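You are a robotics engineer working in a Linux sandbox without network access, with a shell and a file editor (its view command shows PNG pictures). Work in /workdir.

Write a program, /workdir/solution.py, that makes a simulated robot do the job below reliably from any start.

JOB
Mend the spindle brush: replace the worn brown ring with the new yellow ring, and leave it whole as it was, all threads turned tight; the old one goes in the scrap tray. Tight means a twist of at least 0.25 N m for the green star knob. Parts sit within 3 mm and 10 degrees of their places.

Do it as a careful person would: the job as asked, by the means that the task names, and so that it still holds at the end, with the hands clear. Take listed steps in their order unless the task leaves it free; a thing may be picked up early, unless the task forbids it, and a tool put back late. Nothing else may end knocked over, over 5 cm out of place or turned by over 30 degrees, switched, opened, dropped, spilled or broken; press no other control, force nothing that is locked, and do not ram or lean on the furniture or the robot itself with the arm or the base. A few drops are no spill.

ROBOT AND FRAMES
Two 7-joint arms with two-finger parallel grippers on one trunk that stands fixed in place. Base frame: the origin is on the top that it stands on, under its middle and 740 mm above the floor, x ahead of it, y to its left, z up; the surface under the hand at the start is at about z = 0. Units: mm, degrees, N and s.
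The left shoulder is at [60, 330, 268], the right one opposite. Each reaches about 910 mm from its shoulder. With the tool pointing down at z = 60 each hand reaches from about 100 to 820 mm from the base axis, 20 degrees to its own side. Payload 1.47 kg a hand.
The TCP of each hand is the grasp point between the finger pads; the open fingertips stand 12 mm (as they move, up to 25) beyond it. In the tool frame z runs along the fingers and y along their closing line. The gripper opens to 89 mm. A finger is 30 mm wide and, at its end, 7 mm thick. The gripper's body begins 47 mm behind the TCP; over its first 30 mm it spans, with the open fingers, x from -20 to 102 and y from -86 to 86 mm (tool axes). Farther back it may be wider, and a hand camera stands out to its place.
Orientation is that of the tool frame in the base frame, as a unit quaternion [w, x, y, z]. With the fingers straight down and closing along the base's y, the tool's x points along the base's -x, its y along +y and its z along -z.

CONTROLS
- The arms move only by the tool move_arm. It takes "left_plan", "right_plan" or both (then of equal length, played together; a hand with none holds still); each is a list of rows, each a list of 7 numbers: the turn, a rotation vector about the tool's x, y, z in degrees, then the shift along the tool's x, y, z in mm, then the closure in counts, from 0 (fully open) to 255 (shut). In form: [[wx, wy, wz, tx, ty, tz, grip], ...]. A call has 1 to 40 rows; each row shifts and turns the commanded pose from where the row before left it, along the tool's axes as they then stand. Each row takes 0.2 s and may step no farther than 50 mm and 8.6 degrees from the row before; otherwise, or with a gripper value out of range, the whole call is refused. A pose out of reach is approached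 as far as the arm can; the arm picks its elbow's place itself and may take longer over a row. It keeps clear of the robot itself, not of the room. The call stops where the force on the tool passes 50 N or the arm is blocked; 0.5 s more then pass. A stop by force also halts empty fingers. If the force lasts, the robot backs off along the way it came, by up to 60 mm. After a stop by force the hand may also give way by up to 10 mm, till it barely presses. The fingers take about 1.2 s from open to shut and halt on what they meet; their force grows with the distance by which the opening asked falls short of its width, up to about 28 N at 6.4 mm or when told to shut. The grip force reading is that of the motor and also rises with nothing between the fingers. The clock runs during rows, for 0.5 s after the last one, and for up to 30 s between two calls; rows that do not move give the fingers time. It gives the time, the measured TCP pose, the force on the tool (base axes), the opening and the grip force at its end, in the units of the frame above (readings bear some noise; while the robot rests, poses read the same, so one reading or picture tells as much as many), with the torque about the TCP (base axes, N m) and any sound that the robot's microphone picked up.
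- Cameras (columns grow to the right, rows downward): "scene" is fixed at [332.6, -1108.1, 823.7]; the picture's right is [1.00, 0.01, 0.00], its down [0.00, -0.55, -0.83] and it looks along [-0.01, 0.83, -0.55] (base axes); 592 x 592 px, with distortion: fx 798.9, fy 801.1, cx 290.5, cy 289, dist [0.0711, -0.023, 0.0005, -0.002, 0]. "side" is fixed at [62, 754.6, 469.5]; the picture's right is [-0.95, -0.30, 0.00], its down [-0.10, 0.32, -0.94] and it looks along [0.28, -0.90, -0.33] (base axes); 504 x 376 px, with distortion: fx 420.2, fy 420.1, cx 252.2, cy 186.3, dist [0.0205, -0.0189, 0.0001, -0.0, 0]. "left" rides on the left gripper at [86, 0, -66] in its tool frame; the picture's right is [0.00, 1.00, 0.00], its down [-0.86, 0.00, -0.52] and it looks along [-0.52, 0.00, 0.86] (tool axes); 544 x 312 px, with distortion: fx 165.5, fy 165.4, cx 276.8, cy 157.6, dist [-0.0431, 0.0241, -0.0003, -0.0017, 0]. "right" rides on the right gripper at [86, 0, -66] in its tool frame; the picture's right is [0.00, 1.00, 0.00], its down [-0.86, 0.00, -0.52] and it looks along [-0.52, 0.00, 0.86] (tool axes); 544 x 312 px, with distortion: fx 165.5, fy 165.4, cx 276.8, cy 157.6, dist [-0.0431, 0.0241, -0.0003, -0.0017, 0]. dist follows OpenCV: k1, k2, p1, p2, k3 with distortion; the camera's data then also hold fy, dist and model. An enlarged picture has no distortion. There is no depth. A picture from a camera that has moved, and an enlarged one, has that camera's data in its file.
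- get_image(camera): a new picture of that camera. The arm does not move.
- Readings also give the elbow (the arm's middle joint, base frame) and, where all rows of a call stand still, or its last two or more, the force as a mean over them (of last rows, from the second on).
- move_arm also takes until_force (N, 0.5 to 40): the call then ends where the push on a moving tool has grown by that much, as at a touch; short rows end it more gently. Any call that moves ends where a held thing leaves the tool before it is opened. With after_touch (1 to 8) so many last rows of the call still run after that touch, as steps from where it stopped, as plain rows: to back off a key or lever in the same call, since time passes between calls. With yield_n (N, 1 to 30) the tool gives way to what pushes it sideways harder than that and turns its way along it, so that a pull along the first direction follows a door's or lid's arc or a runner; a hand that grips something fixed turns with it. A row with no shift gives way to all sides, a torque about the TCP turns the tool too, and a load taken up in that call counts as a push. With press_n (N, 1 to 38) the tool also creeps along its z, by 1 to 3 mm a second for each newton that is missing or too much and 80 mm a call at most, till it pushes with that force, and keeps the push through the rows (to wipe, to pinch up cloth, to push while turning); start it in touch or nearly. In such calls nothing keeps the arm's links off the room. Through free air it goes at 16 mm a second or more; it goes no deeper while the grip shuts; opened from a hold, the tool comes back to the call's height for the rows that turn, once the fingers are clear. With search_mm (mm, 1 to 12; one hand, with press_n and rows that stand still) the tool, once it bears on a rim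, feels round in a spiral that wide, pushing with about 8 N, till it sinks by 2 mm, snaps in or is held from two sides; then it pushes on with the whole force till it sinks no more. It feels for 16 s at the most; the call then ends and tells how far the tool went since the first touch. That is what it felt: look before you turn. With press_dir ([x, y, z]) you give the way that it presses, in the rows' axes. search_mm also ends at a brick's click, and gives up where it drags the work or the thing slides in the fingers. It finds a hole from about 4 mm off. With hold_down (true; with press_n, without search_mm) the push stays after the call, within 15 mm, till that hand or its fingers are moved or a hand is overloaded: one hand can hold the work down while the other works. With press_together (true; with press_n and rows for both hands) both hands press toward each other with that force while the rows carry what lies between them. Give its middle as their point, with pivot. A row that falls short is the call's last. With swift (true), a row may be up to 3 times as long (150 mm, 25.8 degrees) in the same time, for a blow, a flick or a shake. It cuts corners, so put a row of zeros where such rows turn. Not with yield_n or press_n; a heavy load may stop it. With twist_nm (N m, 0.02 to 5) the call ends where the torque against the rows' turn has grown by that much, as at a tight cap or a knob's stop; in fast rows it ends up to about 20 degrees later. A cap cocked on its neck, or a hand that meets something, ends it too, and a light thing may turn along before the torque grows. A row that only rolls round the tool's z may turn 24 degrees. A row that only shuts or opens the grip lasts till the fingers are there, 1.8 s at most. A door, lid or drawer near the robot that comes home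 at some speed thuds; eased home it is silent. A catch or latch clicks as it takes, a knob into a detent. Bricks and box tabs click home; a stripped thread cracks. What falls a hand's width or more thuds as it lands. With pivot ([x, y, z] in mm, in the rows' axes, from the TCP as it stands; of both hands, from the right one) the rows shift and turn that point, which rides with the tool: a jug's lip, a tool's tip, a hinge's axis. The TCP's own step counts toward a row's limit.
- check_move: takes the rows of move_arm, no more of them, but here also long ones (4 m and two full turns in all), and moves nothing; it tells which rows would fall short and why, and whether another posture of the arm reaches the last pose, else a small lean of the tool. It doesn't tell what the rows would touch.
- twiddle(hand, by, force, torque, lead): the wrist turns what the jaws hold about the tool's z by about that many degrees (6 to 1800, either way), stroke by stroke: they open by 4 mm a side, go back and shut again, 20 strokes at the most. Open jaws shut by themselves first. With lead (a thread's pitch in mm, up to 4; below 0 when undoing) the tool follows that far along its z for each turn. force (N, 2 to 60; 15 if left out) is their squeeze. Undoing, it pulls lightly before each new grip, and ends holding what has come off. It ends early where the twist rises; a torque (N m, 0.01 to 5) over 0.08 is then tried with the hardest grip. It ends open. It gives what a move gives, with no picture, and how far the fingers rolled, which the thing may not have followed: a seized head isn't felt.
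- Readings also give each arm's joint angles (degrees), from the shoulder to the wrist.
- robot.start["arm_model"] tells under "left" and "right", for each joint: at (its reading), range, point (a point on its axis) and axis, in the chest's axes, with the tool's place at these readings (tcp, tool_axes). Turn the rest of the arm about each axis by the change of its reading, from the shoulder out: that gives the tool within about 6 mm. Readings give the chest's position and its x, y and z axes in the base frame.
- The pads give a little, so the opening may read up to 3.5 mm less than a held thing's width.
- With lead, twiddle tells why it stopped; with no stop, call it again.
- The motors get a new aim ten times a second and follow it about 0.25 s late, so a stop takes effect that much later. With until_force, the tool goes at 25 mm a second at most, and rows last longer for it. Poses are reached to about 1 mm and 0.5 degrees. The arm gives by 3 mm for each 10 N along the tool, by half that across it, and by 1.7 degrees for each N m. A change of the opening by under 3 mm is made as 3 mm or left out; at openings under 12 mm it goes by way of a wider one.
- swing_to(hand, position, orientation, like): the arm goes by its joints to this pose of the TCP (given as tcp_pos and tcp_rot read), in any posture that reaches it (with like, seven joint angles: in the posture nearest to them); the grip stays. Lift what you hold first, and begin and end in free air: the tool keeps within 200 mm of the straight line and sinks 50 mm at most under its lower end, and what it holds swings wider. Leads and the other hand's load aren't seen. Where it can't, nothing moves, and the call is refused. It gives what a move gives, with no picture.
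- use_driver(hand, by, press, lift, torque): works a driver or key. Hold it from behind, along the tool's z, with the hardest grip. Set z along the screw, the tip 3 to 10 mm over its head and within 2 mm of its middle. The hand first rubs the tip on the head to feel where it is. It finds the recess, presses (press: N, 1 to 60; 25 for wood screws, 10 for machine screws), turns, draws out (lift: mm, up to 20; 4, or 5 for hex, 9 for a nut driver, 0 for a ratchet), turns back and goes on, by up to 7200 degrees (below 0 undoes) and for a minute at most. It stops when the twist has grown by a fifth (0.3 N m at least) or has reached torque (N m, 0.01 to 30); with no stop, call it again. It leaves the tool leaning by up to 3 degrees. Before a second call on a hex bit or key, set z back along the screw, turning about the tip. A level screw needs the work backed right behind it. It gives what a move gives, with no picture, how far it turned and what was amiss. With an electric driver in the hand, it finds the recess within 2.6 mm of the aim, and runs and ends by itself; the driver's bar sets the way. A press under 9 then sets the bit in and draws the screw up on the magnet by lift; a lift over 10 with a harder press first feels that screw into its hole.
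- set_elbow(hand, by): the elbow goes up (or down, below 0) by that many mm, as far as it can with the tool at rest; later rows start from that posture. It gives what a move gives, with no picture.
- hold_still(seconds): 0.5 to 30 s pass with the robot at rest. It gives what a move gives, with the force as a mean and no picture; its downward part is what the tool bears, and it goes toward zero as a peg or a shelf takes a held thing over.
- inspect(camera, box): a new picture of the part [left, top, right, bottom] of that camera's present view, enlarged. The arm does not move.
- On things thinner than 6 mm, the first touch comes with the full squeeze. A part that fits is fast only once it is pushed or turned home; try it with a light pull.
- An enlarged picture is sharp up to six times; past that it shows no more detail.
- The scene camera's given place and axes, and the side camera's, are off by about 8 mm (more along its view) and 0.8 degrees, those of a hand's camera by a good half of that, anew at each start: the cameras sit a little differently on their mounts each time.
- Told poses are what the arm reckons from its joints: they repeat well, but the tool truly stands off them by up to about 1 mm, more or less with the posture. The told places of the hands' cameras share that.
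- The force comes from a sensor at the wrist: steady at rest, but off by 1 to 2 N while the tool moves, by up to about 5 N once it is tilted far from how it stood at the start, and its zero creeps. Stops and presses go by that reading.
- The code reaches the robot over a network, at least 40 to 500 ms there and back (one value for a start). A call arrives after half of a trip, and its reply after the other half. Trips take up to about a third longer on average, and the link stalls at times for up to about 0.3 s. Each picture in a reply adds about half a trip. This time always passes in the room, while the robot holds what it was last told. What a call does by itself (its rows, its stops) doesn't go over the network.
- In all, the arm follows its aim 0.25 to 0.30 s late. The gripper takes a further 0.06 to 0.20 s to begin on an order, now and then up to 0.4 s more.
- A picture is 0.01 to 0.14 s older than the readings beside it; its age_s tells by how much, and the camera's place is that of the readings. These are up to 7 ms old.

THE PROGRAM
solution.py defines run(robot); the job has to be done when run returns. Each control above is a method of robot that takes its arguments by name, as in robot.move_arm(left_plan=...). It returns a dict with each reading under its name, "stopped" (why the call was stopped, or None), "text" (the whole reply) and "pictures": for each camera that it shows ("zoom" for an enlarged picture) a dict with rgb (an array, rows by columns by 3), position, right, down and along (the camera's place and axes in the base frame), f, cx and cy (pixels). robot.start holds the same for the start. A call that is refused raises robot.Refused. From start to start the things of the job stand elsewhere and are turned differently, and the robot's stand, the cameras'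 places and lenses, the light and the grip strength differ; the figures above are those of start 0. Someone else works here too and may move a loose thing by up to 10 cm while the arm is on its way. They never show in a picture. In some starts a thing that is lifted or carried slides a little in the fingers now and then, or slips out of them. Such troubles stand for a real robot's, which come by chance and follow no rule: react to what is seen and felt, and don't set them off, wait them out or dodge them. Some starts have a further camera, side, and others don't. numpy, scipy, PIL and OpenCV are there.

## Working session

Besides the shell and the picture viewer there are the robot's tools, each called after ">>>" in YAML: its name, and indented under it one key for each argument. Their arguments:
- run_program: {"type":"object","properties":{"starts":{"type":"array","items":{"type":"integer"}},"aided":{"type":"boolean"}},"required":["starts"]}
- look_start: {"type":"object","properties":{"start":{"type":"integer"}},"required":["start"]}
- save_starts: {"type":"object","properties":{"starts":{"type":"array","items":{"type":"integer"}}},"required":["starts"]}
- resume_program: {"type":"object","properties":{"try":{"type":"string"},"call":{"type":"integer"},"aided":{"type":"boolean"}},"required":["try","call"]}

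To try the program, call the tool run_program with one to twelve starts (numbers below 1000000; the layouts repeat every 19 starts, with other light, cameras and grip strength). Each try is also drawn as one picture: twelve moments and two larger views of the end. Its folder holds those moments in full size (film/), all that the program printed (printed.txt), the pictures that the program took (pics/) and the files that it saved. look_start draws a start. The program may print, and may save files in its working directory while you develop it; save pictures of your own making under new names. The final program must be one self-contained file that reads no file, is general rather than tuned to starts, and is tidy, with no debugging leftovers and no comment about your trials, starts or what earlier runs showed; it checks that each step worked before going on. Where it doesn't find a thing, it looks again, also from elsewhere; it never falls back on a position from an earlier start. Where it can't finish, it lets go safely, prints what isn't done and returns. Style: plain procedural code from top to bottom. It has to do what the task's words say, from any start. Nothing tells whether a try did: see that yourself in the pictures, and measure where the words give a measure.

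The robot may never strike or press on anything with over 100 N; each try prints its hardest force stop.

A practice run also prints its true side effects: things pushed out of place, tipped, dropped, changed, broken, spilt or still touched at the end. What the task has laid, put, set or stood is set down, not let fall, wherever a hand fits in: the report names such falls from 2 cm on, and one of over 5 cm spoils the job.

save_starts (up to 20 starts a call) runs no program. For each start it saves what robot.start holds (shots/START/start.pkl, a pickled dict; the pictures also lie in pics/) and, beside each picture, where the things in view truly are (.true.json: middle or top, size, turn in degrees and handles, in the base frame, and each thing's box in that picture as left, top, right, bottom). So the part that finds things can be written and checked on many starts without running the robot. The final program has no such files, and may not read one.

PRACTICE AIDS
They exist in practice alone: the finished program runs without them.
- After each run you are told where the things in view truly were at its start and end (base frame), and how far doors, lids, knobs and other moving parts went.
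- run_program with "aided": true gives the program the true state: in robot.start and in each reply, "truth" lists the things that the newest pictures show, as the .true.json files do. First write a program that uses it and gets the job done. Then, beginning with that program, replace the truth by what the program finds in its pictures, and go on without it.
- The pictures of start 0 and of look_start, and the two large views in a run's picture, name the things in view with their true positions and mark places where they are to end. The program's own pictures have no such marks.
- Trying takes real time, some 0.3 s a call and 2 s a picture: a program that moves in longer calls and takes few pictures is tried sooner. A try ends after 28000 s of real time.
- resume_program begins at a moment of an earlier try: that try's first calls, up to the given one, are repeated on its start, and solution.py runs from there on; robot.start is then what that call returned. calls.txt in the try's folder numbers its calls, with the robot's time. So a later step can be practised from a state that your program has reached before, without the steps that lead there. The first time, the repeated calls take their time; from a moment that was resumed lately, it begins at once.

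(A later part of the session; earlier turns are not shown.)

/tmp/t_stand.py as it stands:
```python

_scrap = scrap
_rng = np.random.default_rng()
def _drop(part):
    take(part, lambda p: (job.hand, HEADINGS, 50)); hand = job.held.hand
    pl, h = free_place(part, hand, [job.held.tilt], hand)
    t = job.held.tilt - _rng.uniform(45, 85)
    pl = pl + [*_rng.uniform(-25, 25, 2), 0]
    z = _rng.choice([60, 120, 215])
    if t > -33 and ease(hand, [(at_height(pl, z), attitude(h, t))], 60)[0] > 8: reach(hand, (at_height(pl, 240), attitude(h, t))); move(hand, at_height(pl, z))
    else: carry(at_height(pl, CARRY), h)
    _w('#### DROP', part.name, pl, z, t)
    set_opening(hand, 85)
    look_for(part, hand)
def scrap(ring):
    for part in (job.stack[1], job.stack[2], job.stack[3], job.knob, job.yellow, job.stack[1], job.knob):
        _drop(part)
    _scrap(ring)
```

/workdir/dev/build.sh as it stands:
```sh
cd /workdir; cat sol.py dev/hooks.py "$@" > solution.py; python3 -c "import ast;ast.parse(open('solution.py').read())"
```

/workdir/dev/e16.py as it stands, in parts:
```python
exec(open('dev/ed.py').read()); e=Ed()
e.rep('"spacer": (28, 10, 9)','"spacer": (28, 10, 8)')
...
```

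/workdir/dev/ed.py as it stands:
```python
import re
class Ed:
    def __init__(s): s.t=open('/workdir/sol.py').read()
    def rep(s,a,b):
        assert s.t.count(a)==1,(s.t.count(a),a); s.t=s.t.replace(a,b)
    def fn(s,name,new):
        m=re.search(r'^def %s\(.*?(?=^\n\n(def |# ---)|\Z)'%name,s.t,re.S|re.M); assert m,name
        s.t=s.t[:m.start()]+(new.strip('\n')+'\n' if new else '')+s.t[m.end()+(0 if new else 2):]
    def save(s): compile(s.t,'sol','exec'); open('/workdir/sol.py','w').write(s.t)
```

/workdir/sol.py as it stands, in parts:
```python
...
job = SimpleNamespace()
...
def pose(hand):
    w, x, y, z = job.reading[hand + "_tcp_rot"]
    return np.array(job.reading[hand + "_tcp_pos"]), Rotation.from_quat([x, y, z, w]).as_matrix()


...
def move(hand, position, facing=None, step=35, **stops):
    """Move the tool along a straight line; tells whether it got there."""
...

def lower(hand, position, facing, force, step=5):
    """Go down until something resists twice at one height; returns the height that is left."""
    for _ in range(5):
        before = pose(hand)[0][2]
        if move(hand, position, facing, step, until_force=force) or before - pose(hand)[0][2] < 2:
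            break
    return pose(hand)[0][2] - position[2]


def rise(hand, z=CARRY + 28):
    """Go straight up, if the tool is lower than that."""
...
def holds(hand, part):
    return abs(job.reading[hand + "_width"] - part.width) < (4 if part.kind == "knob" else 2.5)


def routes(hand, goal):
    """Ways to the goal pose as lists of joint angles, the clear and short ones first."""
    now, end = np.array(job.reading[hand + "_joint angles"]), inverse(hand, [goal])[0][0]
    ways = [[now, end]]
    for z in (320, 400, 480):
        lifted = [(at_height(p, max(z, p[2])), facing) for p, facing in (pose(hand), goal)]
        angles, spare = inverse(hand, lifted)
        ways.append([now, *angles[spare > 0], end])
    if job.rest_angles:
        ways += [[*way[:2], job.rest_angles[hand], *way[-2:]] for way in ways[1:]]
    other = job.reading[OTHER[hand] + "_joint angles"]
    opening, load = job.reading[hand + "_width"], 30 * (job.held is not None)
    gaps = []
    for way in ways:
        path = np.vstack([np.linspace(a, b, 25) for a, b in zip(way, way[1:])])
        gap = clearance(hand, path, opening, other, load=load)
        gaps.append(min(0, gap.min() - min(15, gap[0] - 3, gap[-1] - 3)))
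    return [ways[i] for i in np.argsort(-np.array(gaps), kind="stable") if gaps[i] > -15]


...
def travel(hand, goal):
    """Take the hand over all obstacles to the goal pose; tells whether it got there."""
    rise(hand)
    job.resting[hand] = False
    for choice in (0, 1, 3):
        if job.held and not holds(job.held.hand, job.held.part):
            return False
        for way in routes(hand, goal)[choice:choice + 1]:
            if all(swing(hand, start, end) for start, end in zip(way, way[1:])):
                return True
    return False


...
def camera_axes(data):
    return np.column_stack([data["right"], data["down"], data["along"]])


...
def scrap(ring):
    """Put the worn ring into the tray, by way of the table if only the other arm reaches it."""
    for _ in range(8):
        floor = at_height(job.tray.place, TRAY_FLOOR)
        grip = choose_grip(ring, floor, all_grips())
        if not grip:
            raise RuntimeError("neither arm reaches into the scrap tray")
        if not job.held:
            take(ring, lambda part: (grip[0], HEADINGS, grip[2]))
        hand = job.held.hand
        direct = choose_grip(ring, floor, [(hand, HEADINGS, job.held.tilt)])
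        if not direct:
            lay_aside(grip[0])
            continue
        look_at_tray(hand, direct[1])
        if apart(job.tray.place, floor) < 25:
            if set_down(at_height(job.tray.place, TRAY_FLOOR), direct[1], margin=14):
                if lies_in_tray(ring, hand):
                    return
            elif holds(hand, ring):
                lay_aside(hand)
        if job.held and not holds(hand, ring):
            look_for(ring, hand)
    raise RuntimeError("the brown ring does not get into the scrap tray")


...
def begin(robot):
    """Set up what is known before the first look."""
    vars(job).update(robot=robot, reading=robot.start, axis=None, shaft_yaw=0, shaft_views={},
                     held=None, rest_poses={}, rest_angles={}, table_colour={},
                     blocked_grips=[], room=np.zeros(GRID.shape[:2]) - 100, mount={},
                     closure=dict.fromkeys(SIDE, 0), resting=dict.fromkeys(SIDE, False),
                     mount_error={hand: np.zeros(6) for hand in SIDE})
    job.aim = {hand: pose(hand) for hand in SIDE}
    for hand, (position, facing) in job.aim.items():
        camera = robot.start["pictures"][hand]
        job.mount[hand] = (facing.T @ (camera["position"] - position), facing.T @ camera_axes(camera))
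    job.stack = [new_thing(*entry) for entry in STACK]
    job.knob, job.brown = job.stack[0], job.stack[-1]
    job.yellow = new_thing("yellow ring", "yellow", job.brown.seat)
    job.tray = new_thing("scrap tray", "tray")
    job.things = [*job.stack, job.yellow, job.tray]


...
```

```bash
cd /workdir && for s in 55 58 60 64 70; do echo "=== $s"; grep -v "likeness\|> rest\|< measure" runs/034_start$s/log.txt | grep -B8 -A25 "> look_for" | cut -c1-190 | head -75; done
```

```text
=== 55
 420.3     < fit_edges pic spacer [ 112. -153.    0.] 5 0 = ([ 112.3 -153.3    0. ],0,0.80) 
 420.3    < choose_grip lower spacer [ 112.3 -153.3    0. ] ((left,_,35),(left,[-165],35)) = (left,-165,35) 
 422.1    . 195 mo l [ 116.7 -152.2   59.5] F [-0.3 -0.2 -1. ] Mz -0.04 w 47.5 J 59 22 13 122 43 48 -127 
 424.2     . 196 mo l [ 116.3 -152.8   30.1] F [-0.2 -0.2 -0.9] Mz -0.04 w 47.5 J 61 26 11 122 45 45 -130 
 424.2    < lower left [ 116.5 -152.1   29.4] _ 8 = 0.70 
 425.7    . 197 mo l [ 116.2 -152.6   29.9] F [-0.3 -0.2 -0.9] Mz -0.03 w 26.8 J 61 26 11 122 45 45 -130 
 429.5    . 198 mo l [ 116.5 -152.5  243.7] F [-0.2 -0.3 -1. ] Mz -0.05 w 0.0 J 57 4 12 114 36 70 -112 stopped in row 15 (left hand): the held thing left the tool; the commanded pose is now 
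 430.4    . 199 mo l [ 116.4 -152.6  243.6] F [-0.2 -0.3 -1. ] Mz -0.04 w 0.0 J 57 4 12 114 36 70 -112 
 430.4    > look_for lower spacer left
 432.2     . 200 mo l [ 116.4 -152.5  243.5] F [-0.1 -0.2 -0.9] Mz -0.04 w 48.4 J 57 4 12 114 36 70 -112 
 432.2     > lay_flat lower spacer [ 116.4 -152.5  243.5] ()
 433.8       . 201 sw l [ 144.5 -124.4  245.3] F [-0.5 -0.6  0. ] Mz -0.04 w 48.4 J 67 -10 2 131 38 52 -88 
 435.3       . 202 mo l [ 144.4 -124.4  245.4] F [-0.4 -0.7 -0.2] Mz -0.04 w 88.4 J 66 -10 2 131 38 52 -88 
 435.3       . 203 inspect
 435.3      < patch_below lower spacer [ 116.4 -152.5  243.5] () = ([ 256.9 -108.    10. ],180.00) []
 437.6       . 204 sw l [296.  -98.2 245.6] F [-0.2 -0.3 -1. ] Mz -0.04 w 88.4 J 48 13 1 100 28 83 -124 
 438.6       . 205 mo l [296.  -98.2 245.6] F [-0.2 -0.3 -0.8] Mz -0.04 w 88.4 J 48 13 1 101 28 83 -124 
 438.6       . 206 inspect
 438.6      < patch_below lower spacer [ 256.9 -108.     0. ] () = ([ 265.9 -107.5   10. ],None) []
 438.6     < lay_flat = True 
 438.6    < choose_grip lower spacer [ 265.9 -107.5    0. ] ((left,_,35),(left,_,35),(right,_,35),(left,_,-30)) = (left,-120,35) 
 440.8    . 207 sw l [ 267.8 -103.7  245.1] F [-0.5 -1.1  0. ] Mz -0.04 w 88.4 J 49 -7 3 129 43 52 -93 
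 442.5    . 208 mo l [ 268.  -104.2   75. ] F [-0.4 -1.2  0.4] Mz -0.05 w 48.4 J 50 13 6 134 64 34 -119 
 442.5    . 209 inspect
 442.5     < fit_edges pic spacer [ 264.9 -107.5    0. ] 5 0 = ([ 264.8 -108.3    0. ],0,0.79) 
 442.5    < choose_grip lower spacer [ 264.8 -108.3    0. ] ((left,_,35),(left,[-120],35)) = (left,-120,35) 
 444.3    . 210 mo l [ 267.1 -104.9   59.8] F [-0.6 -1.   0.4] Mz -0.03 w 48.4 J 50 15 7 134 66 32 -122 
 446.3     . 211 mo l [ 267.6 -104.6   29.6] F [-0.6 -1.   0.3] Mz -0.02 w 48.4 J 52 20 5 132 72 31 -128 
 446.3    < lower left [ 267.  -104.5   29.4] _ 8 = 0.20 
 447.8    . 212 mo l [ 267.5 -104.6   29.6] F [-0.6 -1.   0.3] Mz -0.03 w 28.1 J 52 20 5 132 72 31 -128 
 451.5    . 213 mo l [ 267.2 -104.3  243.2] F [-0.6 -0.9 -0.1] Mz -0.03 w 28.1 J 50 -7 3 129 43 52 -93 
 451.5   > slide_on 0
 453.3    . 214 sw l [270.6  56.6 244.6] F [-0.5 -0.6 -0.6] Mz -0.05 w 27.5 J 32 -14 0 132 31 82 -128 
 453.3     . 215 inspect
=== 58
 178.8     > set_down [ 352. -128.    0.] -270
 180.6      . 81 sw l [ 352.3 -128.2  241.9] F [ 0.  -0.7  0. ] Mz -0.01 w 41.5 J 57 14 1 98 0 68 148 
 183.1      . 82 mo l [ 352.1 -127.3   62.4] F [ 0.2 -0.5 -0.5] Mz 0.0 w 41.2 J 56 26 1 111 -1 43 148 
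 183.9       . 83 mo l [ 351.6 -127.5   59.1] F [ 0.1 -0.4 -0.1] Mz -0.01 w 21.6 J 56 27 1 111 -1 42 148 stopped in row 1 (left hand): the held thing left the tool; the commanded pose is now
 185.7       . 84 mo l [ 351.4 -127.7   44.4] F [ 0.1 -0.1  0.5] Mz 0.0 w 0.0 J 57 28 1 111 -1 40 148 stopped in row 5 (left hand): the force on the tool changed by as much as was asked; the
 186.9       . 85 mo l [ 351.6 -128.1   44.4] F [ 0.2 -0.4  0.4] Mz -0.01 w 0.0 J 57 28 1 111 -1 40 148 stopped in row 2 (left hand): the force on the tool changed by as much as was asked; t
 186.9      < lower left [ 352.  -128.    34.9] _ 4 = 9.51 
 186.9     < set_down = False 
 186.9     > look_for knob left
 188.6      . 86 mo l [ 351.6 -127.3   44. ] F [ 0.3 -0.3 -0.2] Mz -0.01 w 60.8 J 57 28 1 112 -1 40 148 
 192.2      . 87 mo l [ 351.4 -127.1  242.9] F [ 0.1 -0.3 -0.1] Mz -0.01 w 60.8 J 56 13 1 98 0 68 148 
 192.2      > lay_flat knob [ 351.4 -127.1  242.9] ()
 198.0        . 88 sw l [371.5 -92.1 245.6] F [ 0.3 -0.3  0. ] Mz -0.05 w 60.8 J 33 5 10 114 35 59 -95 
 199.6        . 89 mo l [371.5 -92.  245.4] F [ 0.4 -0.1 -0.1] Mz -0.05 w 88.8 J 33 5 10 114 35 59 -95 
 199.6        . 90 inspect
 199.6       < patch_below knob [ 351.4 -127.1  242.9] () = ([ 352.9 -134.6   20. ],None) []
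 199.6      < lay_flat = True 
 199.6  > take flange 
 202.0   . 91 sw l [ 226.9 -120.3  243.5] F [ 0.2 -0.4 -0.1] Mz -0.04 w 88.8 J 53 16 3 97 28 88 -130 
 203.5   . 92 mo l [ 226.9 -120.6  212.9] F [ 0.2 -0.1 -0.1] Mz -0.01 w 60.8 J 53 17 3 100 28 84 -132 
 206.1    . 93 mo l [ 227.3 -120.2  172.4] F [ 0.1 -0.3 -0.2] Mz -0.03 w 60.8 J 53 20 4 104 28 79 -134 
 206.1   < lower left [ 227.4 -120.3  172.7] _ 8 = -0.27 
 208.2   . 94 mo l [ 227.2 -120.3  172.2] F [ 0.  -0.3 -0.2] Mz -0.02 w 40.0 J 53 20 4 104 28 79 -134 
 209.9   . 95 mo l [ 227.1 -120.1  242.9] F [ 0.   0.  -0.7] Mz 0.0 w 40.0 J 51 16 5 98 27 88 -130 
 209.9  > lay_aside left
 209.9    < choose_grip flange [160.  -8.   0.] ((left,[-180 -150 -120],35)) = (left,-120,35) 
 209.9   < free_place flange left (35) left = ([160.  -8.   0.],-120) 
 209.9   > set_down [160.  -8.   0.] -120
 212.4    . 96 sw l [162.2  -4.8 243.1] F [ 0.7 -0.5 -0.4] Mz -0.08 w 40.0 J 57 -37 0 155 40 52 -85 
 214.7    . 97 mo l [161.8  -4.8  64.3] F [ 0.6 -0.3 -0.1] Mz -0.07 w 40.0 J 70 -7 -6 160 80 28 -129 
 216.7     . 98 mo l [161.7  -4.7  36. ] F [ 0.4 -0.2 -0.3] Mz -0.05 w 40.0 J 70 0 -5 158 90 28 -140 
 216.7    < lower left [161.8  -4.8  36.2] _ 4 = -0.20 
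 218.6     . 99 mo l [162.   -4.9  29. ] F [0.3 0.  0.6] Mz -0.03 w 40.0 J 70 2 -5 157 92 28 -142 stopped in row 6 (left hand): the force on the tool changed by as much as was asked; the com
 219.8     . 100 mo l [162.1  -5.1  29. ] F [ 0.4 -0.2  0.3] Mz -0.06 w 40.0 J 70 2 -5 157 92 28 -142 stopped in row 3 (left hand): the force on the tool changed by as much as was asked; the
=== 60
 284.5   . 144 mo l [221.7 125.7 243. ] F [ 1.4 -0.1  0. ] Mz 0.1 w 28.1 J 69 -24 5 140 -23 90 138 
 284.5  > lay_aside left
 284.5    < choose_grip lower spacer [184. -80.   0.] ((left,[-120    0  150  180  210],35)) = (left,0,35) 
 284.5   < free_place lower spacer left (35) left = ([184. -80.   0.],0) 
 284.5   > set_down [184. -80.   0.] 0
 286.3    . 145 sw l [179.1 -80.  244.4] F [ 0.5 -0.2  0.1] Mz -0.01 w 28.1 J 86 -10 4 130 -38 66 108 
 287.6    . 146 mo l [179.5 -80.  165.9] F [ 0.7 -0.1  0.4] Mz 0.0 w 0.0 J 84 -3 5 135 -44 56 117 stopped in row 4 (left hand): the held thing left the tool; the commanded pose is now the me
 287.6   < set_down = False 
 287.6   > look_for lower spacer left
 289.4    . 147 mo l [179.2 -80.  165.6] F [ 0.7 -0.3  0.6] Mz 0.02 w 48.3 J 84 -3 5 135 -44 56 117 
 291.3    . 148 mo l [179.6 -80.3 243.1] F [0.8 0.1 0.4] Mz -0.02 w 48.3 J 84 -10 6 130 -38 65 108 
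 291.3    > lay_flat lower spacer [179.6 -80.3 243.1] ()
 294.5      . 149 sw l [192.2 -36.2 211.3] F [ 0.6 -0.1  0.4] Mz 0.0 w 48.3 J 69 -9 2 128 -3 67 -1 
 297.5      . 150 sw l [214.8 -59.9 244.6] F [ 0.  -0.7  0.3] Mz -0.05 w 48.3 J 54 -8 -1 127 33 69 -111 
 299.0      . 151 mo l [214.4 -60.9 244.5] F [-0.1 -0.9  0.3] Mz -0.06 w 88.5 J 54 -8 -1 127 33 69 -111 
 299.0      . 152 inspect
 299.0     < patch_below lower spacer [179.6 -80.3 243.1] () = ([184.5 -77.6  10. ],None) []
 299.0    < lay_flat = True 
 299.0  > scrap brown ring
 299.0   < choose_grip brown ring [249.5 412.5   4. ] ((left,_,35),(right,_,35),(left,_,-30),(right,_,-30)) = (left,-60,35) 
 299.0   > take brown ring 
 305.3    . 153 sw l [222.8 127.  241.7] F [ 1.3  0.6 -0.1] Mz 0.06 w 88.5 J 70 -24 4 140 -23 89 138 
 306.8    . 154 mo l [223.1 127.2 211.6] F [1.3 0.5 0.1] Mz 0.07 w 74.5 J 69 -22 4 144 -23 84 140 
 311.8     . 155 mo l [223.  127.1 102.5] F [0.8 0.4 0.3] Mz 0.04 w 74.5 J 66 -10 5 152 -27 65 149 
 311.8    < lower left [222.6 127.2 103. ] _ 8 = -0.46 
 313.9    . 156 mo l [222.7 127.3 103. ] F [1.1 0.5 0.4] Mz 0.07 w 55.9 J 66 -10 5 152 -27 65 149 
 316.6    . 157 mo l [222.1 127.3 243.3] F [ 1.6  0.5 -0.3] Mz 0.09 w 55.9 J 69 -24 5 140 -23 90 138 
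 316.6   < choose_grip brown ring [249.5 412.5   4. ] ((left,_,35)) = (left,105,35) 
 316.6   > look_at_tray left 105
 318.6    . 158 sw l [276.1 313.6 242.1] F [ 1.7  0.3 -0.3] Mz 0.14 w 55.9 J 29 -34 2 147 -23 93 140 
 318.6    . 159 get_image
 318.6   > set_down [249.5 418.    4. ] 105
 320.7    . 160 sw l [249.5 415.4 241.7] F [ 2.   0.5 -0.6] Mz 0.17 w 55.9 J 12 -50 1 157 -30 90 122 
 322.9    . 161 mo l [250.1 415.1  63.1] F [ 1.7  0.3 -0.3] Mz 0.14 w 55.9 J 6 -23 -1 173 -43 53 144 
--
 451.4     < fit_edges pic white [328.  40.   0.] 5 0 = ([328.3  39.2   0. ],-30.50,0.73) 
 451.4    < choose_grip upper white ring [328.3  39.2   0. ] ((left,[ 29.5 119.5 209.5 299.5],35),(left,[30.5],35)) = (left,29.50,35) 
 452.8    . 239 mo l [326.3  37.7  57.3] F [1.  0.2 0. ] Mz 0.02 w 75.2 J 63 8 -2 142 -53 45 135 
 454.6     . 240 mo l [326.3  37.7  27.4] F [0.9 0.5 0.3] Mz 0.0 w 75.2 J 63 14 -2 141 -57 42 140 
 454.6    < lower left [326.   37.9  27. ] _ 8 = 0.44 
 456.7    . 241 mo l [326.2  37.8  27.5] F [0.9 0.6 0.5] Mz -0.01 w 55.9 J 63 14 -2 141 -57 42 140 
 459.1    . 242 mo l [325.8  38.4 138.7] F [0.7 0.4 0. ] Mz 0.0 w 6.1 J 63 -4 1 141 -44 55 123 stopped in row 8 (left hand): the held thing left the tool; the commanded pose is now the measu
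 461.2    . 243 mo l [326.1  37.9 243. ] F [1.1 0.3 0.1] Mz 0.02 w 0.0 J 63 -14 3 134 -37 68 111 
 461.2    > look_for upper white ring left
 463.1     . 244 mo l [326.1  38.2 242.8] F [ 1.1  0.4 -0.1] Mz 0.02 w 74.5 J 63 -14 3 134 -37 68 111 
 463.1     > lay_flat upper white ring [326.1  38.2 242.8] ()
 468.8       . 245 sw l [361.1  58.  244.7] F [ 0.  -0.3  0.1] Mz -0.02 w 74.5 J 36 -1 -9 117 26 83 -130 
 470.1       . 246 mo l [361.1  57.9 244.7] F [ 0.2 -0.2  0.1] Mz -0.03 w 88.5 J 36 -1 -9 117 26 83 -130 
 470.1       . 247 inspect
 470.1      < patch_below upper white ring [326.1  38.2 242.8] () = ([327.2  33.7  16. ],None) []
 470.1     < lay_flat = True 
 470.1    < choose_grip upper white ring [327.2  33.7   0. ] ((left,_,35),(left,_,35),(right,_,35),(left,_,-30)) = (left,-105,35) 
 472.1    . 248 sw l [327.8  35.9 241.8] F [-0.7 -0.8  0. ] Mz 0.05 w 88.5 J 32 -22 0 143 42 56 -96 
 473.8    . 249 mo l [328.4  36.3  71.3] F [-0.6 -0.5  0.6] Mz 0.04 w 74.5 J 37 2 0 149 68 35 -128 
 473.8    . 250 inspect
 473.8     < fit_edges pic white [326.2  34.7   0. ] 5 0 = ([326.7  34.7   0. ],-23.50,0.72) 
 473.8    < choose_grip upper white ring [326.7  34.7   0. ] ((left,[ 36.5 126.5 216.5 306.5],35),(left,[-105],35)) = (left,216.50,35) 
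 473.8    < choose_grip upper white ring [326.7  34.7   0. ] ((left,[ 36.5 126.5 216.5 306.5],35),(left,_,35),(right,_,35),(left,_,-30)) = (left,216.50,35) 
 477.5    . 251 mo l [327.7  36.5 242.9] F [-1.3 -0.4 -0.3] Mz 0.09 w 74.5 J 32 -22 0 143 42 56 -96 
 479.1    . 252 sw l [329.1  36.1 241.5] F [-0.3 -0.6  0.1] Mz -0.03 w 74.5 J 34 -5 -5 124 32 79 -125 
 480.8    . 253 mo l [328.9  36.4  72. ] F [-0.4 -0.7  0.1] Mz -0.02 w 74.5 J 31 12 2 133 40 56 -140 
 480.8    . 254 inspect
 480.8     < fit_edges pic white [326.7  34.7   0. ] 5 0 = ([327.1  34.7   0. ],-23.50,0.73) 
 480.8    < choose_grip upper white ring [327.1  34.7   0. ] ((left,[ 36.5 126.5 216.5 306.5],35),(left,[216.5],35)) = (left,216.50,35) 
 482.2    . 255 mo l [329.1  36.3  56.5] F [-0.2 -0.6 -0.2] Mz -0.03 w 74.5 J 30 14 2 133 41 54 -142 
 484.1     . 256 mo l [329.5  36.8  26.6] F [-0.4 -0.4 -0.1] Mz 0.0 w 74.5 J 30 19 3 133 43 51 -145 
 484.1    < lower left [329.3  36.3  27. ] _ 8 = -0.36 
 486.1    . 257 mo l [329.6  36.8  27. ] F [-0.4 -0.3  0.4] Mz -0.01 w 55.9 J 30 19 3 133 43 51 -145 
 489.8    . 258 mo l [329.1  36.8 242.7] F [ 0.3 -0.1 -0.3] Mz -0.03 w 55.9 J 28 -5 2 124 32 79 -125 
=== 64
 415.4    . 215 inspect
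 415.4     < fit_edges pic spacer [ 84. 140.   0.] 5 0 = ([ 85.1 136.5   0. ],0,0.50) 
 415.4    < choose_grip lower spacer [ 85.1 136.5   0. ] ((left,_,35),(left,[0],35)) = (left,15,35) 
 415.4    < choose_grip lower spacer [ 85.1 136.5   0. ] ((left,_,35),(left,_,35),(right,_,35),(left,_,-30)) = (left,15,35) 
 418.9    . 216 mo l [ 83.5 112.6 243.1] F [-0.3 -0.2 -1.2] Mz 0.01 w 48.5 J 112 -46 5 156 -28 87 121 
 420.2    . 217 sw l [ 81.3 135.7 244.7] F [-0.1  0.  -1.1] Mz -0.01 w 48.5 J 112 -43 5 152 -24 94 133 
 421.8    . 218 mo l [ 81.1 135.2  73.8] F [-0.5 -0.1 -0.9] Mz -0.02 w 48.5 J 108 -21 5 168 -30 59 149 
 421.8    . 219 inspect
 421.8    > look_for lower spacer left ([ 85.1 136.5   0. ])
 422.9     . 220 mo l [ 81.2 135.3  73.9] F [ 0.  -0.1 -0.9] Mz 0.0 w 48.5 J 108 -21 4 168 -30 59 149 
 425.9     . 221 mo l [ 80.8 135.3 243.2] F [ 0.  -0.2 -1.3] Mz 0.0 w 48.5 J 112 -43 4 153 -23 93 133 
 425.9     > lay_flat lower spacer [ 80.8 135.3 243.2] ([ 85.1 136.5   0. ])
 432.2       . 222 sw l [120.4 135.  244.7] F [-0.6  0.  -0.2] Mz 0.0 w 48.5 J 47 -40 -1 150 21 93 -137 
 433.8       . 223 mo l [120.4 135.1 244.6] F [-0.5  0.1 -0.2] Mz 0.0 w 88.5 J 47 -40 -1 150 21 93 -137 
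 433.8       . 224 inspect
 433.8      < patch_below lower spacer [ 80.8 135.3 243.2] ([ 85.1 136.5   0. ]) = ([ 79.3 180.8  10. ],None) []
 435.4       . 225 sw l [118.1 170.8 245.6] F [-0.3 -0.4  0. ] Mz -0.04 w 88.5 J 47 -41 -1 149 15 99 -150 
 436.2       . 226 mo l [118.1 170.6 245.5] F [-0.3 -0.3 -0.1] Mz -0.03 w 88.5 J 47 -41 -1 149 15 99 -149 
 436.2       . 227 inspect
 436.2      < patch_below lower spacer [ 79.3 180.8   0. ] ([ 85.1 136.5   0. ]) = ([ 79.3 181.3  10. ],None) []
 436.2     < lay_flat = True 
 436.2    < choose_grip lower spacer [ 79.3 181.3   0. ] ((left,_,35),(left,_,35),(right,_,35),(left,_,-30)) = (left,135,35) 
 437.8    . 228 sw l [ 82.  177.9 244.8] F [-0.4 -0.3 -0.3] Mz -0.04 w 88.5 J 64 -36 0 147 11 103 -162 
 439.4    . 229 mo l [ 82.3 179.   74.5] F [-1.1 -0.1  0.4] Mz -0.08 w 48.5 J 65 -17 1 164 13 67 -168 
 439.4    . 230 inspect
 439.4     < fit_edges pic spacer [ 79.3 181.3   0. ] 5 0 = ([ 78.8 180.8   0. ],0,0.80) 
 439.4    < choose_grip lower spacer [ 78.8 180.8   0. ] ((left,_,35),(left,[135],35)) = (left,135,35) 
 440.6    . 231 mo l [ 81.6 177.6  59.8] F [-0.2 -0.3 -0.1] Mz -0.03 w 48.5 J 65 -14 1 164 13 63 -169 
 442.4     . 232 mo l [ 81.9 177.4  29.1] F [-0.3  0.1 -0.1] Mz -0.02 w 48.5 J 66 -6 1 165 15 55 -171 
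 442.4    < lower left [ 81.9 177.7  29.4] _ 8 = -0.30 
 443.8    . 233 mo l [ 82.  177.3  29.3] F [-0.1 -0.2  0.7] Mz -0.03 w 28.0 J 66 -6 1 165 15 55 -171 
 447.4    . 234 mo l [ 81.5 178.1 242.8] F [-0.5 -0.1 -0.4] Mz -0.05 w 28.0 J 64 -36 0 147 11 103 -162 
 447.4   > slide_on 0
 447.4    REFUSED 234 swing_to it found no way there; nothing moved
=== 70
 413.6    . 204 mo l [163.9 183.3  74.2] F [-0.1  0.1  0. ] Mz 0.01 w 48.4 J 38 -12 0 159 15 66 -167 
 413.6    . 205 inspect
 413.6     < fit_edges pic spacer [161. 184.   0.] 5 0 = ([160.7 183.2   0. ],0,0.80) 
 413.6    < choose_grip lower spacer [160.7 183.2   0. ] ((left,_,35),(left,[165],35)) = (left,165,35) 
 414.9    . 206 mo l [165.  182.7  59.4] F [-0.2  0.2  0.1] Mz 0.01 w 48.4 J 38 -9 1 160 15 63 -168 
 416.7     . 207 mo l [164.6 182.   29.5] F [0.1 0.1 0.2] Mz 0.01 w 48.4 J 39 -2 1 160 17 56 -170 
 416.7    < lower left [164.9 182.1  29.4] _ 8 = 0.10 
 418.3    . 208 mo l [164.6 182.3  29.5] F [-0.3 -0.3  0.1] Mz -0.03 w 0.0 J 39 -2 1 160 17 56 -169 
 418.3    > look_for lower spacer left
 419.9     . 209 mo l [164.6 182.3  29.4] F [-0.2 -0.2  0.2] Mz -0.03 w 47.6 J 39 -2 1 160 17 56 -169 
 423.5     . 210 mo l [164.9 182.5 243.7] F [ 0.3  0.1 -0.1] Mz 0.0 w 47.6 J 38 -31 -1 144 12 100 -159 
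 423.5     > lay_flat lower spacer [164.9 182.5 243.7] ()
 430.3       . 211 sw l [136.9 154.5 245.1] F [ 0.2 -0.4 -0.3] Mz 0.0 w 47.6 J 88 -41 4 150 -18 94 138 
 431.7       . 212 mo l [136.8 154.5 245.1] F [0.2 0.  0.2] Mz -0.02 w 87.6 J 88 -41 4 150 -18 94 138 
 431.7       . 213 inspect
 431.7      < patch_below lower spacer [164.9 182.5 243.7] () = ([150.4 259.5  10. ],None) []
 435.9       . 214 sw l [174.7 229.2 235.8] F [ 0.  -0.4 -0.3] Mz -0.03 w 87.6 J 46 -42 2 150 -4 98 -11 
 439.5       . 215 sw l [189.3 270.5 244.9] F [-0.1 -0.4 -0.1] Mz -0.03 w 87.6 J 6 -44 -1 150 10 102 -160 
 440.3       . 216 mo l [189.3 270.4 244.9] F [-0.1 -0.4  0. ] Mz -0.03 w 87.6 J 6 -44 -1 150 10 102 -160 
 440.3       . 217 inspect
 440.3      < patch_below lower spacer [150.4 259.5   0. ] () = ([148.9 260.5  10. ],None) []
 440.3     < lay_flat = True 
 440.3    < choose_grip lower spacer [148.9 260.5   0. ] ((left,_,35),(left,_,35),(right,_,35),(left,_,-30)) = (left,105,35) 
 441.9    . 218 sw l [189.2 270.7 320.6] F [0.  0.  0.1] Mz -0.01 w 87.6 J 5 -43 0 138 11 114 -158 
 448.9    . 219 sw l [155.7 252.3 319.9] F [-0.2  0.   0.1] Mz -0.03 w 87.6 J 54 -43 4 138 -9 118 160 
 449.9    . 220 sw l [155.8 252.3 244.4] F [-0.3  0.   0. ] Mz -0.04 w 87.6 J 56 -43 2 150 -9 106 163 
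 451.5    . 221 mo l [154.5 252.2  74.9] F [0.  0.3 0.2] Mz -0.01 w 47.6 J 55 -23 2 169 -10 69 168 
 451.5    . 222 inspect
 451.5     < fit_edges pic spacer [149.9 259.5   0. ] 5 0 = ([148.8 259.2   0. ],0,0.82) 
 451.5    < choose_grip lower spacer [148.8 259.2   0. ] ((left,_,35),(left,[105],35)) = (left,105,35) 
 452.8    . 223 mo l [155.4 251.6  59.7] F [0.  0.  0.1] Mz -0.01 w 47.6 J 55 -20 3 169 -10 64 169 
 454.6     . 224 mo l [155.  251.2  29.9] F [-0.2 -0.1  0.3] Mz -0.03 w 47.6 J 54 -11 3 170 -12 56 171 
 454.6    < lower left [155.  251.   29.4] _ 8 = 0.50 
 456.0    . 225 mo l [155.  251.2  29.9] F [-0.2 -0.1  0.4] Mz -0.03 w 28.0 J 54 -11 3 170 -12 56 171 
```

```bash
cd /workdir && cp sol.py dev/sol_run034.py && python3 - <<'EOF'
exec(open('dev/ed.py').read()); e=Ed()
e.rep('''        camera = robot.start["pictures"][hand]
        job.mount[hand] = (facing.T @ (camera["position"] - position), facing.T @ camera_axes(camera))
''','''        data = robot.start["pictures"][hand]
        job.mount[hand] = (facing.T @ (data["position"] - position), facing.T @ camera_axes(data))
''')
e.fn('lower','''
def lower(hand, position, facing, force, step=5):
    """Go down until something resists twice at one height; returns the height that is left."""
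    for _ in range(5):
        before = pose(hand)[0][2]
        arrived = move(hand, position, facing, step, until_force=force)
        if arrived or before - pose(hand)[0][2] < 2 or has_slipped():
            break
    return pose(hand)[0][2] - position[2]
''')
e.rep('''def routes(hand, goal):''','''def has_slipped():
    return job.held is not None and not holds(job.held.hand, job.held.part)


def routes(hand, goal):''')
e.rep('''        if job.held and not holds(job.held.hand, job.held.part):
            return False
''','''        if has_slipped():
            return False
''')
e.rep('''        if job.held and not holds(hand, ring):
''','''        if has_slipped():
''')
e.save()
EOF
awk 'length>100' sol.py; grep -n "job.held" sol.py; sh dev/build.sh /tmp/t_stand.py
```

```text
341:    return job.held is not None and not holds(job.held.hand, job.held.part)
355:    opening, load = job.reading[hand + "_width"], 30 * (job.held is not None)
850:    job.held = None
968:    job.held = SimpleNamespace(part=part, hand=hand, heading=heading, tilt=tilt, yaw=part.yaw,
1034:    facing = attitude(heading, job.held.tilt)
1035:    return underside - facing @ job.held.offset, facing
1040:    hand, part = job.held.hand, job.held.part
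1049:    held = job.held
1053:    job.held = None
1059:    hand, part = job.held.hand, job.held.part
1073:    hand, part = job.held.hand, job.held.part
1076:        place, heading = free_place(part, hand, [job.held.tilt], taker)
1082:        job.blocked_grips.append((place, (hand, heading, job.held.tilt)))
1136:    job.held = SimpleNamespace(part=knob, hand=hand, heading=heading_of(hand), tilt=0, yaw=0,
1181:        if not job.held:
1183:        hand = job.held.hand
1184:        direct = choose_grip(ring, floor, [(hand, HEADINGS, job.held.tilt)])
1202:    held = job.held
1217:    held = job.held
1245:        if (job.held.hand, job.held.tilt) == (hand, tilt):
1246:            if abs(wrap(headings - job.held.heading)).min() < 10:
1280:            job.held.offset += attitude(heading, steep).T @ [0, 0, knob.height / 2]
1281:            job.held.offset -= attitude(heading, back).T @ [0, 0, knob.width / 2]
1282:            job.held.tilt = back
1286:        if job.held and holds(hand, knob):
1316:    job.held = None
1392:        if job.held:
1393:            rise(job.held.hand)
1394:            lay_aside(job.held.hand)
1397:            if job.held and job.held.hand == hand and holds(hand, job.held.part):
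```

>>> run_program:
  starts: [42,48,51,13,5,9]
  aided: true

```text
start 42: the program ran to its end; ended at 953 s after 482 calls; force stops 0; side effects: none; picture: runs/035_start42/film.png
truly, at the start (base frame, mm): black ring middle [173.0, 130.0, 32.0], turned -90.0 degrees; red spacer middle [173.0, 130.0, 45.0], turned -90.0 degrees; black ring middle [173.0, 130.0, 58.0], turned -90.0 degrees; red spacer middle [173.0, 130.0, 71.0], turned -90.0 degrees; yellow ring middle [236.0, 42.0, 8.0], turned 146.0 degrees; red spacer middle [173.0, 130.0, 97.0], turned -90.0 degrees; white ring middle [173.0, 130.0, 110.0], turned -90.0 degrees; red spacer middle [173.0, 130.0, 123.0], turned -90.0 degrees; white ring middle [173.0, 130.0, 136.0], turned -90.0 degrees; silver flange middle [173.0, 130.0, 149.0], turned -90.0 degrees; green star knob middle [173.0, 130.0, 164.0], turned -90.0 degrees; worn brown ring middle [173.0, 130.0, 84.0], turned -90.0 degrees; brush scrap top [200.0, 415.0, 4.0], turned -87.0 degrees
truly, at the end (base frame, mm): black ring middle [173.0, 130.0, 32.0], turned -90.0 degrees; red spacer middle [173.0, 130.0, 45.0], turned -90.0 degrees; black ring middle [173.0, 130.0, 58.0], turned -90.0 degrees; red spacer middle [173.0, 130.0, 71.0], turned -90.0 degrees; yellow ring middle [173.0, 130.0, 84.0], turned 180.0 degrees; red spacer middle [174.0, 130.0, 97.0], turned -170.0 degrees; white ring middle [173.0, 130.0, 110.0], turned -90.0 degrees; red spacer middle [173.0, 130.0, 123.0], turned 108.0 degrees; white ring middle [173.0, 130.0, 136.0], turned -90.0 degrees; silver flange middle [173.0, 130.0, 149.0], turned 173.0 degrees; green star knob middle [173.0, 130.0, 164.0], turned -16.0 degrees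; worn brown ring middle [200.0, 416.0, 12.0], turned -15.0 degrees; brush scrap top [200.0, 415.0, 4.0], turned -87.0 degrees
The brush is mended and the worn ring is in the scrap tray.

start 48: the program ran to its end; ended at 607 s after 265 calls; force stops 0; side effects: none; picture: runs/035_start48/film.png
truly, at the start (base frame, mm): black ring middle [223.0, 30.0, 32.0], turned -90.0 degrees; red spacer middle [223.0, 30.0, 45.0], turned -90.0 degrees; black ring middle [223.0, 30.0, 58.0], turned -90.0 degrees; red spacer middle [223.0, 30.0, 71.0], turned -90.0 degrees; yellow ring middle [152.0, -139.0, 8.0], turned 95.0 degrees; red spacer middle [223.0, 30.0, 97.0], turned -90.0 degrees; white ring middle [223.0, 30.0, 110.0], turned -90.0 degrees; red spacer middle [223.0, 30.0, 123.0], turned -90.0 degrees; white ring middle [223.0, 30.0, 136.0], turned -90.0 degrees; silver flange middle [223.0, 30.0, 149.0], turned -90.0 degrees; green star knob middle [223.0, 30.0, 164.0], turned -90.0 degrees; worn brown ring middle [223.0, 30.0, 84.0], turned -90.0 degrees; brush scrap top [250.0, 315.0, 4.0], turned -87.0 degrees; leaflet middle [585.0, 125.0, 133.0], turned -86.0 degrees; scrap tray middle [250.0, 315.0, 15.0], turned -87.0 degrees
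truly, at the end (base frame, mm): black ring middle [223.0, 30.0, 32.0], turned -90.0 degrees; red spacer middle [223.0, 30.0, 45.0], turned -90.0 degrees; black ring middle [223.0, 30.0, 58.0], turned -90.0 degrees; red spacer middle [223.0, 30.0, 71.0], turned -90.0 degrees; yellow ring middle [152.0, -139.0, 8.0], turned 95.0 degrees; red spacer middle [112.0, -57.0, 5.0], turned -150.0 degrees; white ring middle [377.0, -56.0, 8.0], turned -30.0 degrees; red spacer middle [208.0, 160.0, 5.0], turned -90.0 degrees; white ring middle [305.0, 136.0, 8.0], turned -30.0 degrees; silver flange middle [478.0, 24.0, 20.0], turned -28.0 degrees; green star knob middle [280.0, -81.0, 10.0], turned -91.0 degrees; worn brown ring middle [223.0, 30.0, 84.0], turned -90.0 degrees; brush scrap top [250.0, 315.0, 4.0], turned -87.0 degrees
Stopped: the flange is lost.
Not done: the brown ring is not in the scrap tray; the yellow ring is not on the spindle; the brush is not whole; the knob is not tight.

start 51: the program ran to its end; ended at 1122 s after 530 calls; force stops 0; side effects: none; picture: runs/035_start51/film.png
truly, at the start (base frame, mm): black ring middle [285.0, 252.0, 32.0], turned -135.0 degrees; black ring middle [285.0, 252.0, 58.0], turned -135.0 degrees; yellow ring middle [79.0, 93.0, 8.0], turned 31.0 degrees; white ring middle [285.0, 252.0, 110.0], turned -135.0 degrees; white ring middle [285.0, 252.0, 136.0], turned -135.0 degrees; silver flange middle [285.0, 252.0, 149.0], turned -135.0 degrees; green star knob middle [285.0, 252.0, 164.0], turned -135.0 degrees; worn brown ring middle [285.0, 252.0, 84.0], turned -135.0 degrees; brush scrap top [506.0, 435.0, 4.0], turned -132.0 degrees; leaflet middle [395.0, 37.0, 133.0],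 turned -138.0 degrees
truly, at the end (base frame, mm): black ring middle [285.0, 252.0, 32.0], turned -135.0 degrees; black ring middle [285.0, 252.0, 58.0], turned -135.0 degrees; red spacer middle [285.0, 252.0, 71.0], turned -135.0 degrees; yellow ring middle [285.0, 252.0, 84.0], turned 135.0 degrees; red spacer middle [286.0, 253.0, 97.0], turned -135.0 degrees; white ring middle [285.0, 252.0, 110.0], turned -136.0 degrees; red spacer middle [285.0, 253.0, 123.0], turned 30.0 degrees; white ring middle [285.0, 252.0, 136.0], turned -135.0 degrees; silver flange middle [285.0, 252.0, 149.0], turned 67.0 degrees; green star knob middle [285.0, 252.0, 164.0], turned -89.0 degrees; worn brown ring middle [509.0, 432.0, 12.0], turned -90.0 degrees; brush scrap top [506.0, 435.0, 4.0], turned -132.0 degrees
The brush is mended and the worn ring is in the scrap tray.

start 13: the program ran to its end; ended at 775 s after 370 calls; force stops 2, the hardest at 50 N; side effects: brush knob on the floor; picture: runs/035_start13/film.png
truly, at the start (base frame, mm): black ring middle [285.0, 252.0, 32.0], turned -135.0 degrees; black ring middle [285.0, 252.0, 58.0], turned -135.0 degrees; yellow ring middle [79.0, 93.0, 8.0], turned 31.0 degrees; white ring middle [285.0, 252.0, 110.0], turned -135.0 degrees; white ring middle [285.0, 252.0, 136.0], turned -135.0 degrees; silver flange middle [285.0, 252.0, 149.0], turned -135.0 degrees; green star knob middle [285.0, 252.0, 164.0], turned -135.0 degrees; worn brown ring middle [285.0, 252.0, 84.0], turned -135.0 degrees; brush scrap top [506.0, 435.0, 4.0], turned -132.0 degrees; leaflet middle [395.0, 37.0, 133.0], turned -138.0 degrees
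truly, at the end (base frame, mm): black ring middle [285.0, 252.0, 32.0], turned -135.0 degrees; black ring middle [285.0, 252.0, 58.0], turned -135.0 degrees; yellow ring middle [79.0, 93.0, 8.0], turned 31.0 degrees; red spacer middle [160.0, 184.0, 5.0], turned 165.0 degrees; white ring middle [352.0, 544.0, 8.0], turned -105.0 degrees; red spacer middle [223.0, 83.0, 5.0], turned -120.0 degrees; white ring middle [349.0, 424.0, 8.0], turned 59.0 degrees; silver flange middle [277.0, 520.0, 5.0], turned 77.0 degrees; green star knob middle [-1037.0, 723.0, -730.0], turned 108.0 degrees; worn brown ring middle [285.0, 252.0, 84.0], turned -135.0 degrees; brush scrap top [506.0, 435.0, 4.0], turned -132.0 degrees
Stopped: the knob is lost.
Not done: the brown ring is not in the scrap tray; the yellow ring is not on the spindle; the brush is not whole; the knob is not tight.

start 5: the program ran to its end; ended at 1092 s after 559 calls; force stops 0; side effects: none; picture: runs/035_start5/film.png
truly, at the start (base frame, mm): black ring middle [223.0, 180.0, 32.0], turned -90.0 degrees; black ring middle [223.0, 180.0, 58.0], turned -90.0 degrees; yellow ring middle [83.0, 137.0, 8.0], turned -30.0 degrees; red spacer middle [223.0, 180.0, 97.0], turned -90.0 degrees; white ring middle [223.0, 180.0, 110.0], turned -90.0 degrees; red spacer middle [223.0, 180.0, 123.0], turned -90.0 degrees; white ring middle [223.0, 180.0, 136.0], turned -90.0 degrees; silver flange middle [223.0, 180.0, 149.0], turned -90.0 degrees; green star knob middle [223.0, 180.0, 164.0], turned -90.0 degrees; worn brown ring middle [223.0, 180.0, 84.0], turned -90.0 degrees; brush scrap top [250.0, 465.0, 4.0], turned -87.0 degrees; leaflet middle [567.0, 202.0, 133.0],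 turned -107.0 degrees; scrap tray middle [250.0, 465.0, 15.0], turned -87.0 degrees
truly, at the end (base frame, mm): black ring middle [223.0, 180.0, 32.0], turned -90.0 degrees; black ring middle [223.0, 180.0, 58.0], turned -90.0 degrees; red spacer middle [223.0, 180.0, 71.0], turned -90.0 degrees; yellow ring middle [223.0, 180.0, 84.0], turned -91.0 degrees; red spacer middle [223.0, 180.0, 97.0], turned -25.0 degrees; white ring middle [223.0, 180.0, 110.0], turned -91.0 degrees; red spacer middle [223.0, 180.0, 123.0], turned 96.0 degrees; white ring middle [223.0, 180.0, 136.0], turned 179.0 degrees; silver flange middle [223.0, 180.0, 149.0], turned 109.0 degrees; green star knob middle [223.0, 180.0, 164.0], turned 139.0 degrees; worn brown ring middle [255.0, 465.0, 12.0], turned 30.0 degrees; brush scrap top [250.0, 465.0, 4.0], turned -87.0 degrees
The brush is mended and the worn ring is in the scrap tray.

start 9: the program ran to its end; ended at 1226 s after 659 calls; force stops 0; side effects: none; picture: runs/035_start9/film.png
truly, at the start (base frame, mm): black ring middle [173.0, 230.0, 32.0], turned -90.0 degrees; black ring middle [173.0, 230.0, 58.0], turned -90.0 degrees; yellow ring middle [68.0, 80.0, 8.0], turned 96.0 degrees; white ring middle [173.0, 230.0, 110.0], turned -90.0 degrees; red spacer middle [173.0, 230.0, 123.0], turned -90.0 degrees; white ring middle [173.0, 230.0, 136.0], turned -90.0 degrees; silver flange middle [173.0, 230.0, 149.0], turned -90.0 degrees; green star knob middle [173.0, 230.0, 164.0], turned -90.0 degrees; worn brown ring middle [173.0, 230.0, 84.0], turned -90.0 degrees; brush scrap top [200.0, 515.0, 4.0], turned -87.0 degrees; leaflet middle [535.0, 117.0, 133.0], turned -89.0 degrees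; scrap tray middle [200.0, 515.0, 15.0], turned -87.0 degrees
truly, at the end (base frame, mm): black ring middle [173.0, 230.0, 32.0], turned -90.0 degrees; black ring middle [173.0, 230.0, 58.0], turned -90.0 degrees; red spacer middle [173.0, 230.0, 71.0], turned -90.0 degrees; yellow ring middle [173.0, 230.0, 84.0], turned 90.0 degrees; red spacer middle [173.0, 229.0, 97.0], turned -105.0 degrees; white ring middle [173.0, 230.0, 110.0], turned -90.0 degrees; red spacer middle [174.0, 230.0, 123.0], turned -120.0 degrees; white ring middle [173.0, 230.0, 136.0], turned -90.0 degrees; silver flange middle [174.0, 230.0, 149.0], turned 140.0 degrees; green star knob middle [173.0, 230.0, 164.0], turned -43.0 degrees; worn brown ring middle [205.0, 515.0, 12.0], turned 45.0 degrees; brush scrap top [200.0, 515.0, 4.0], turned -87.0 degrees
The brush is mended and the worn ring is in the scrap tray.
```

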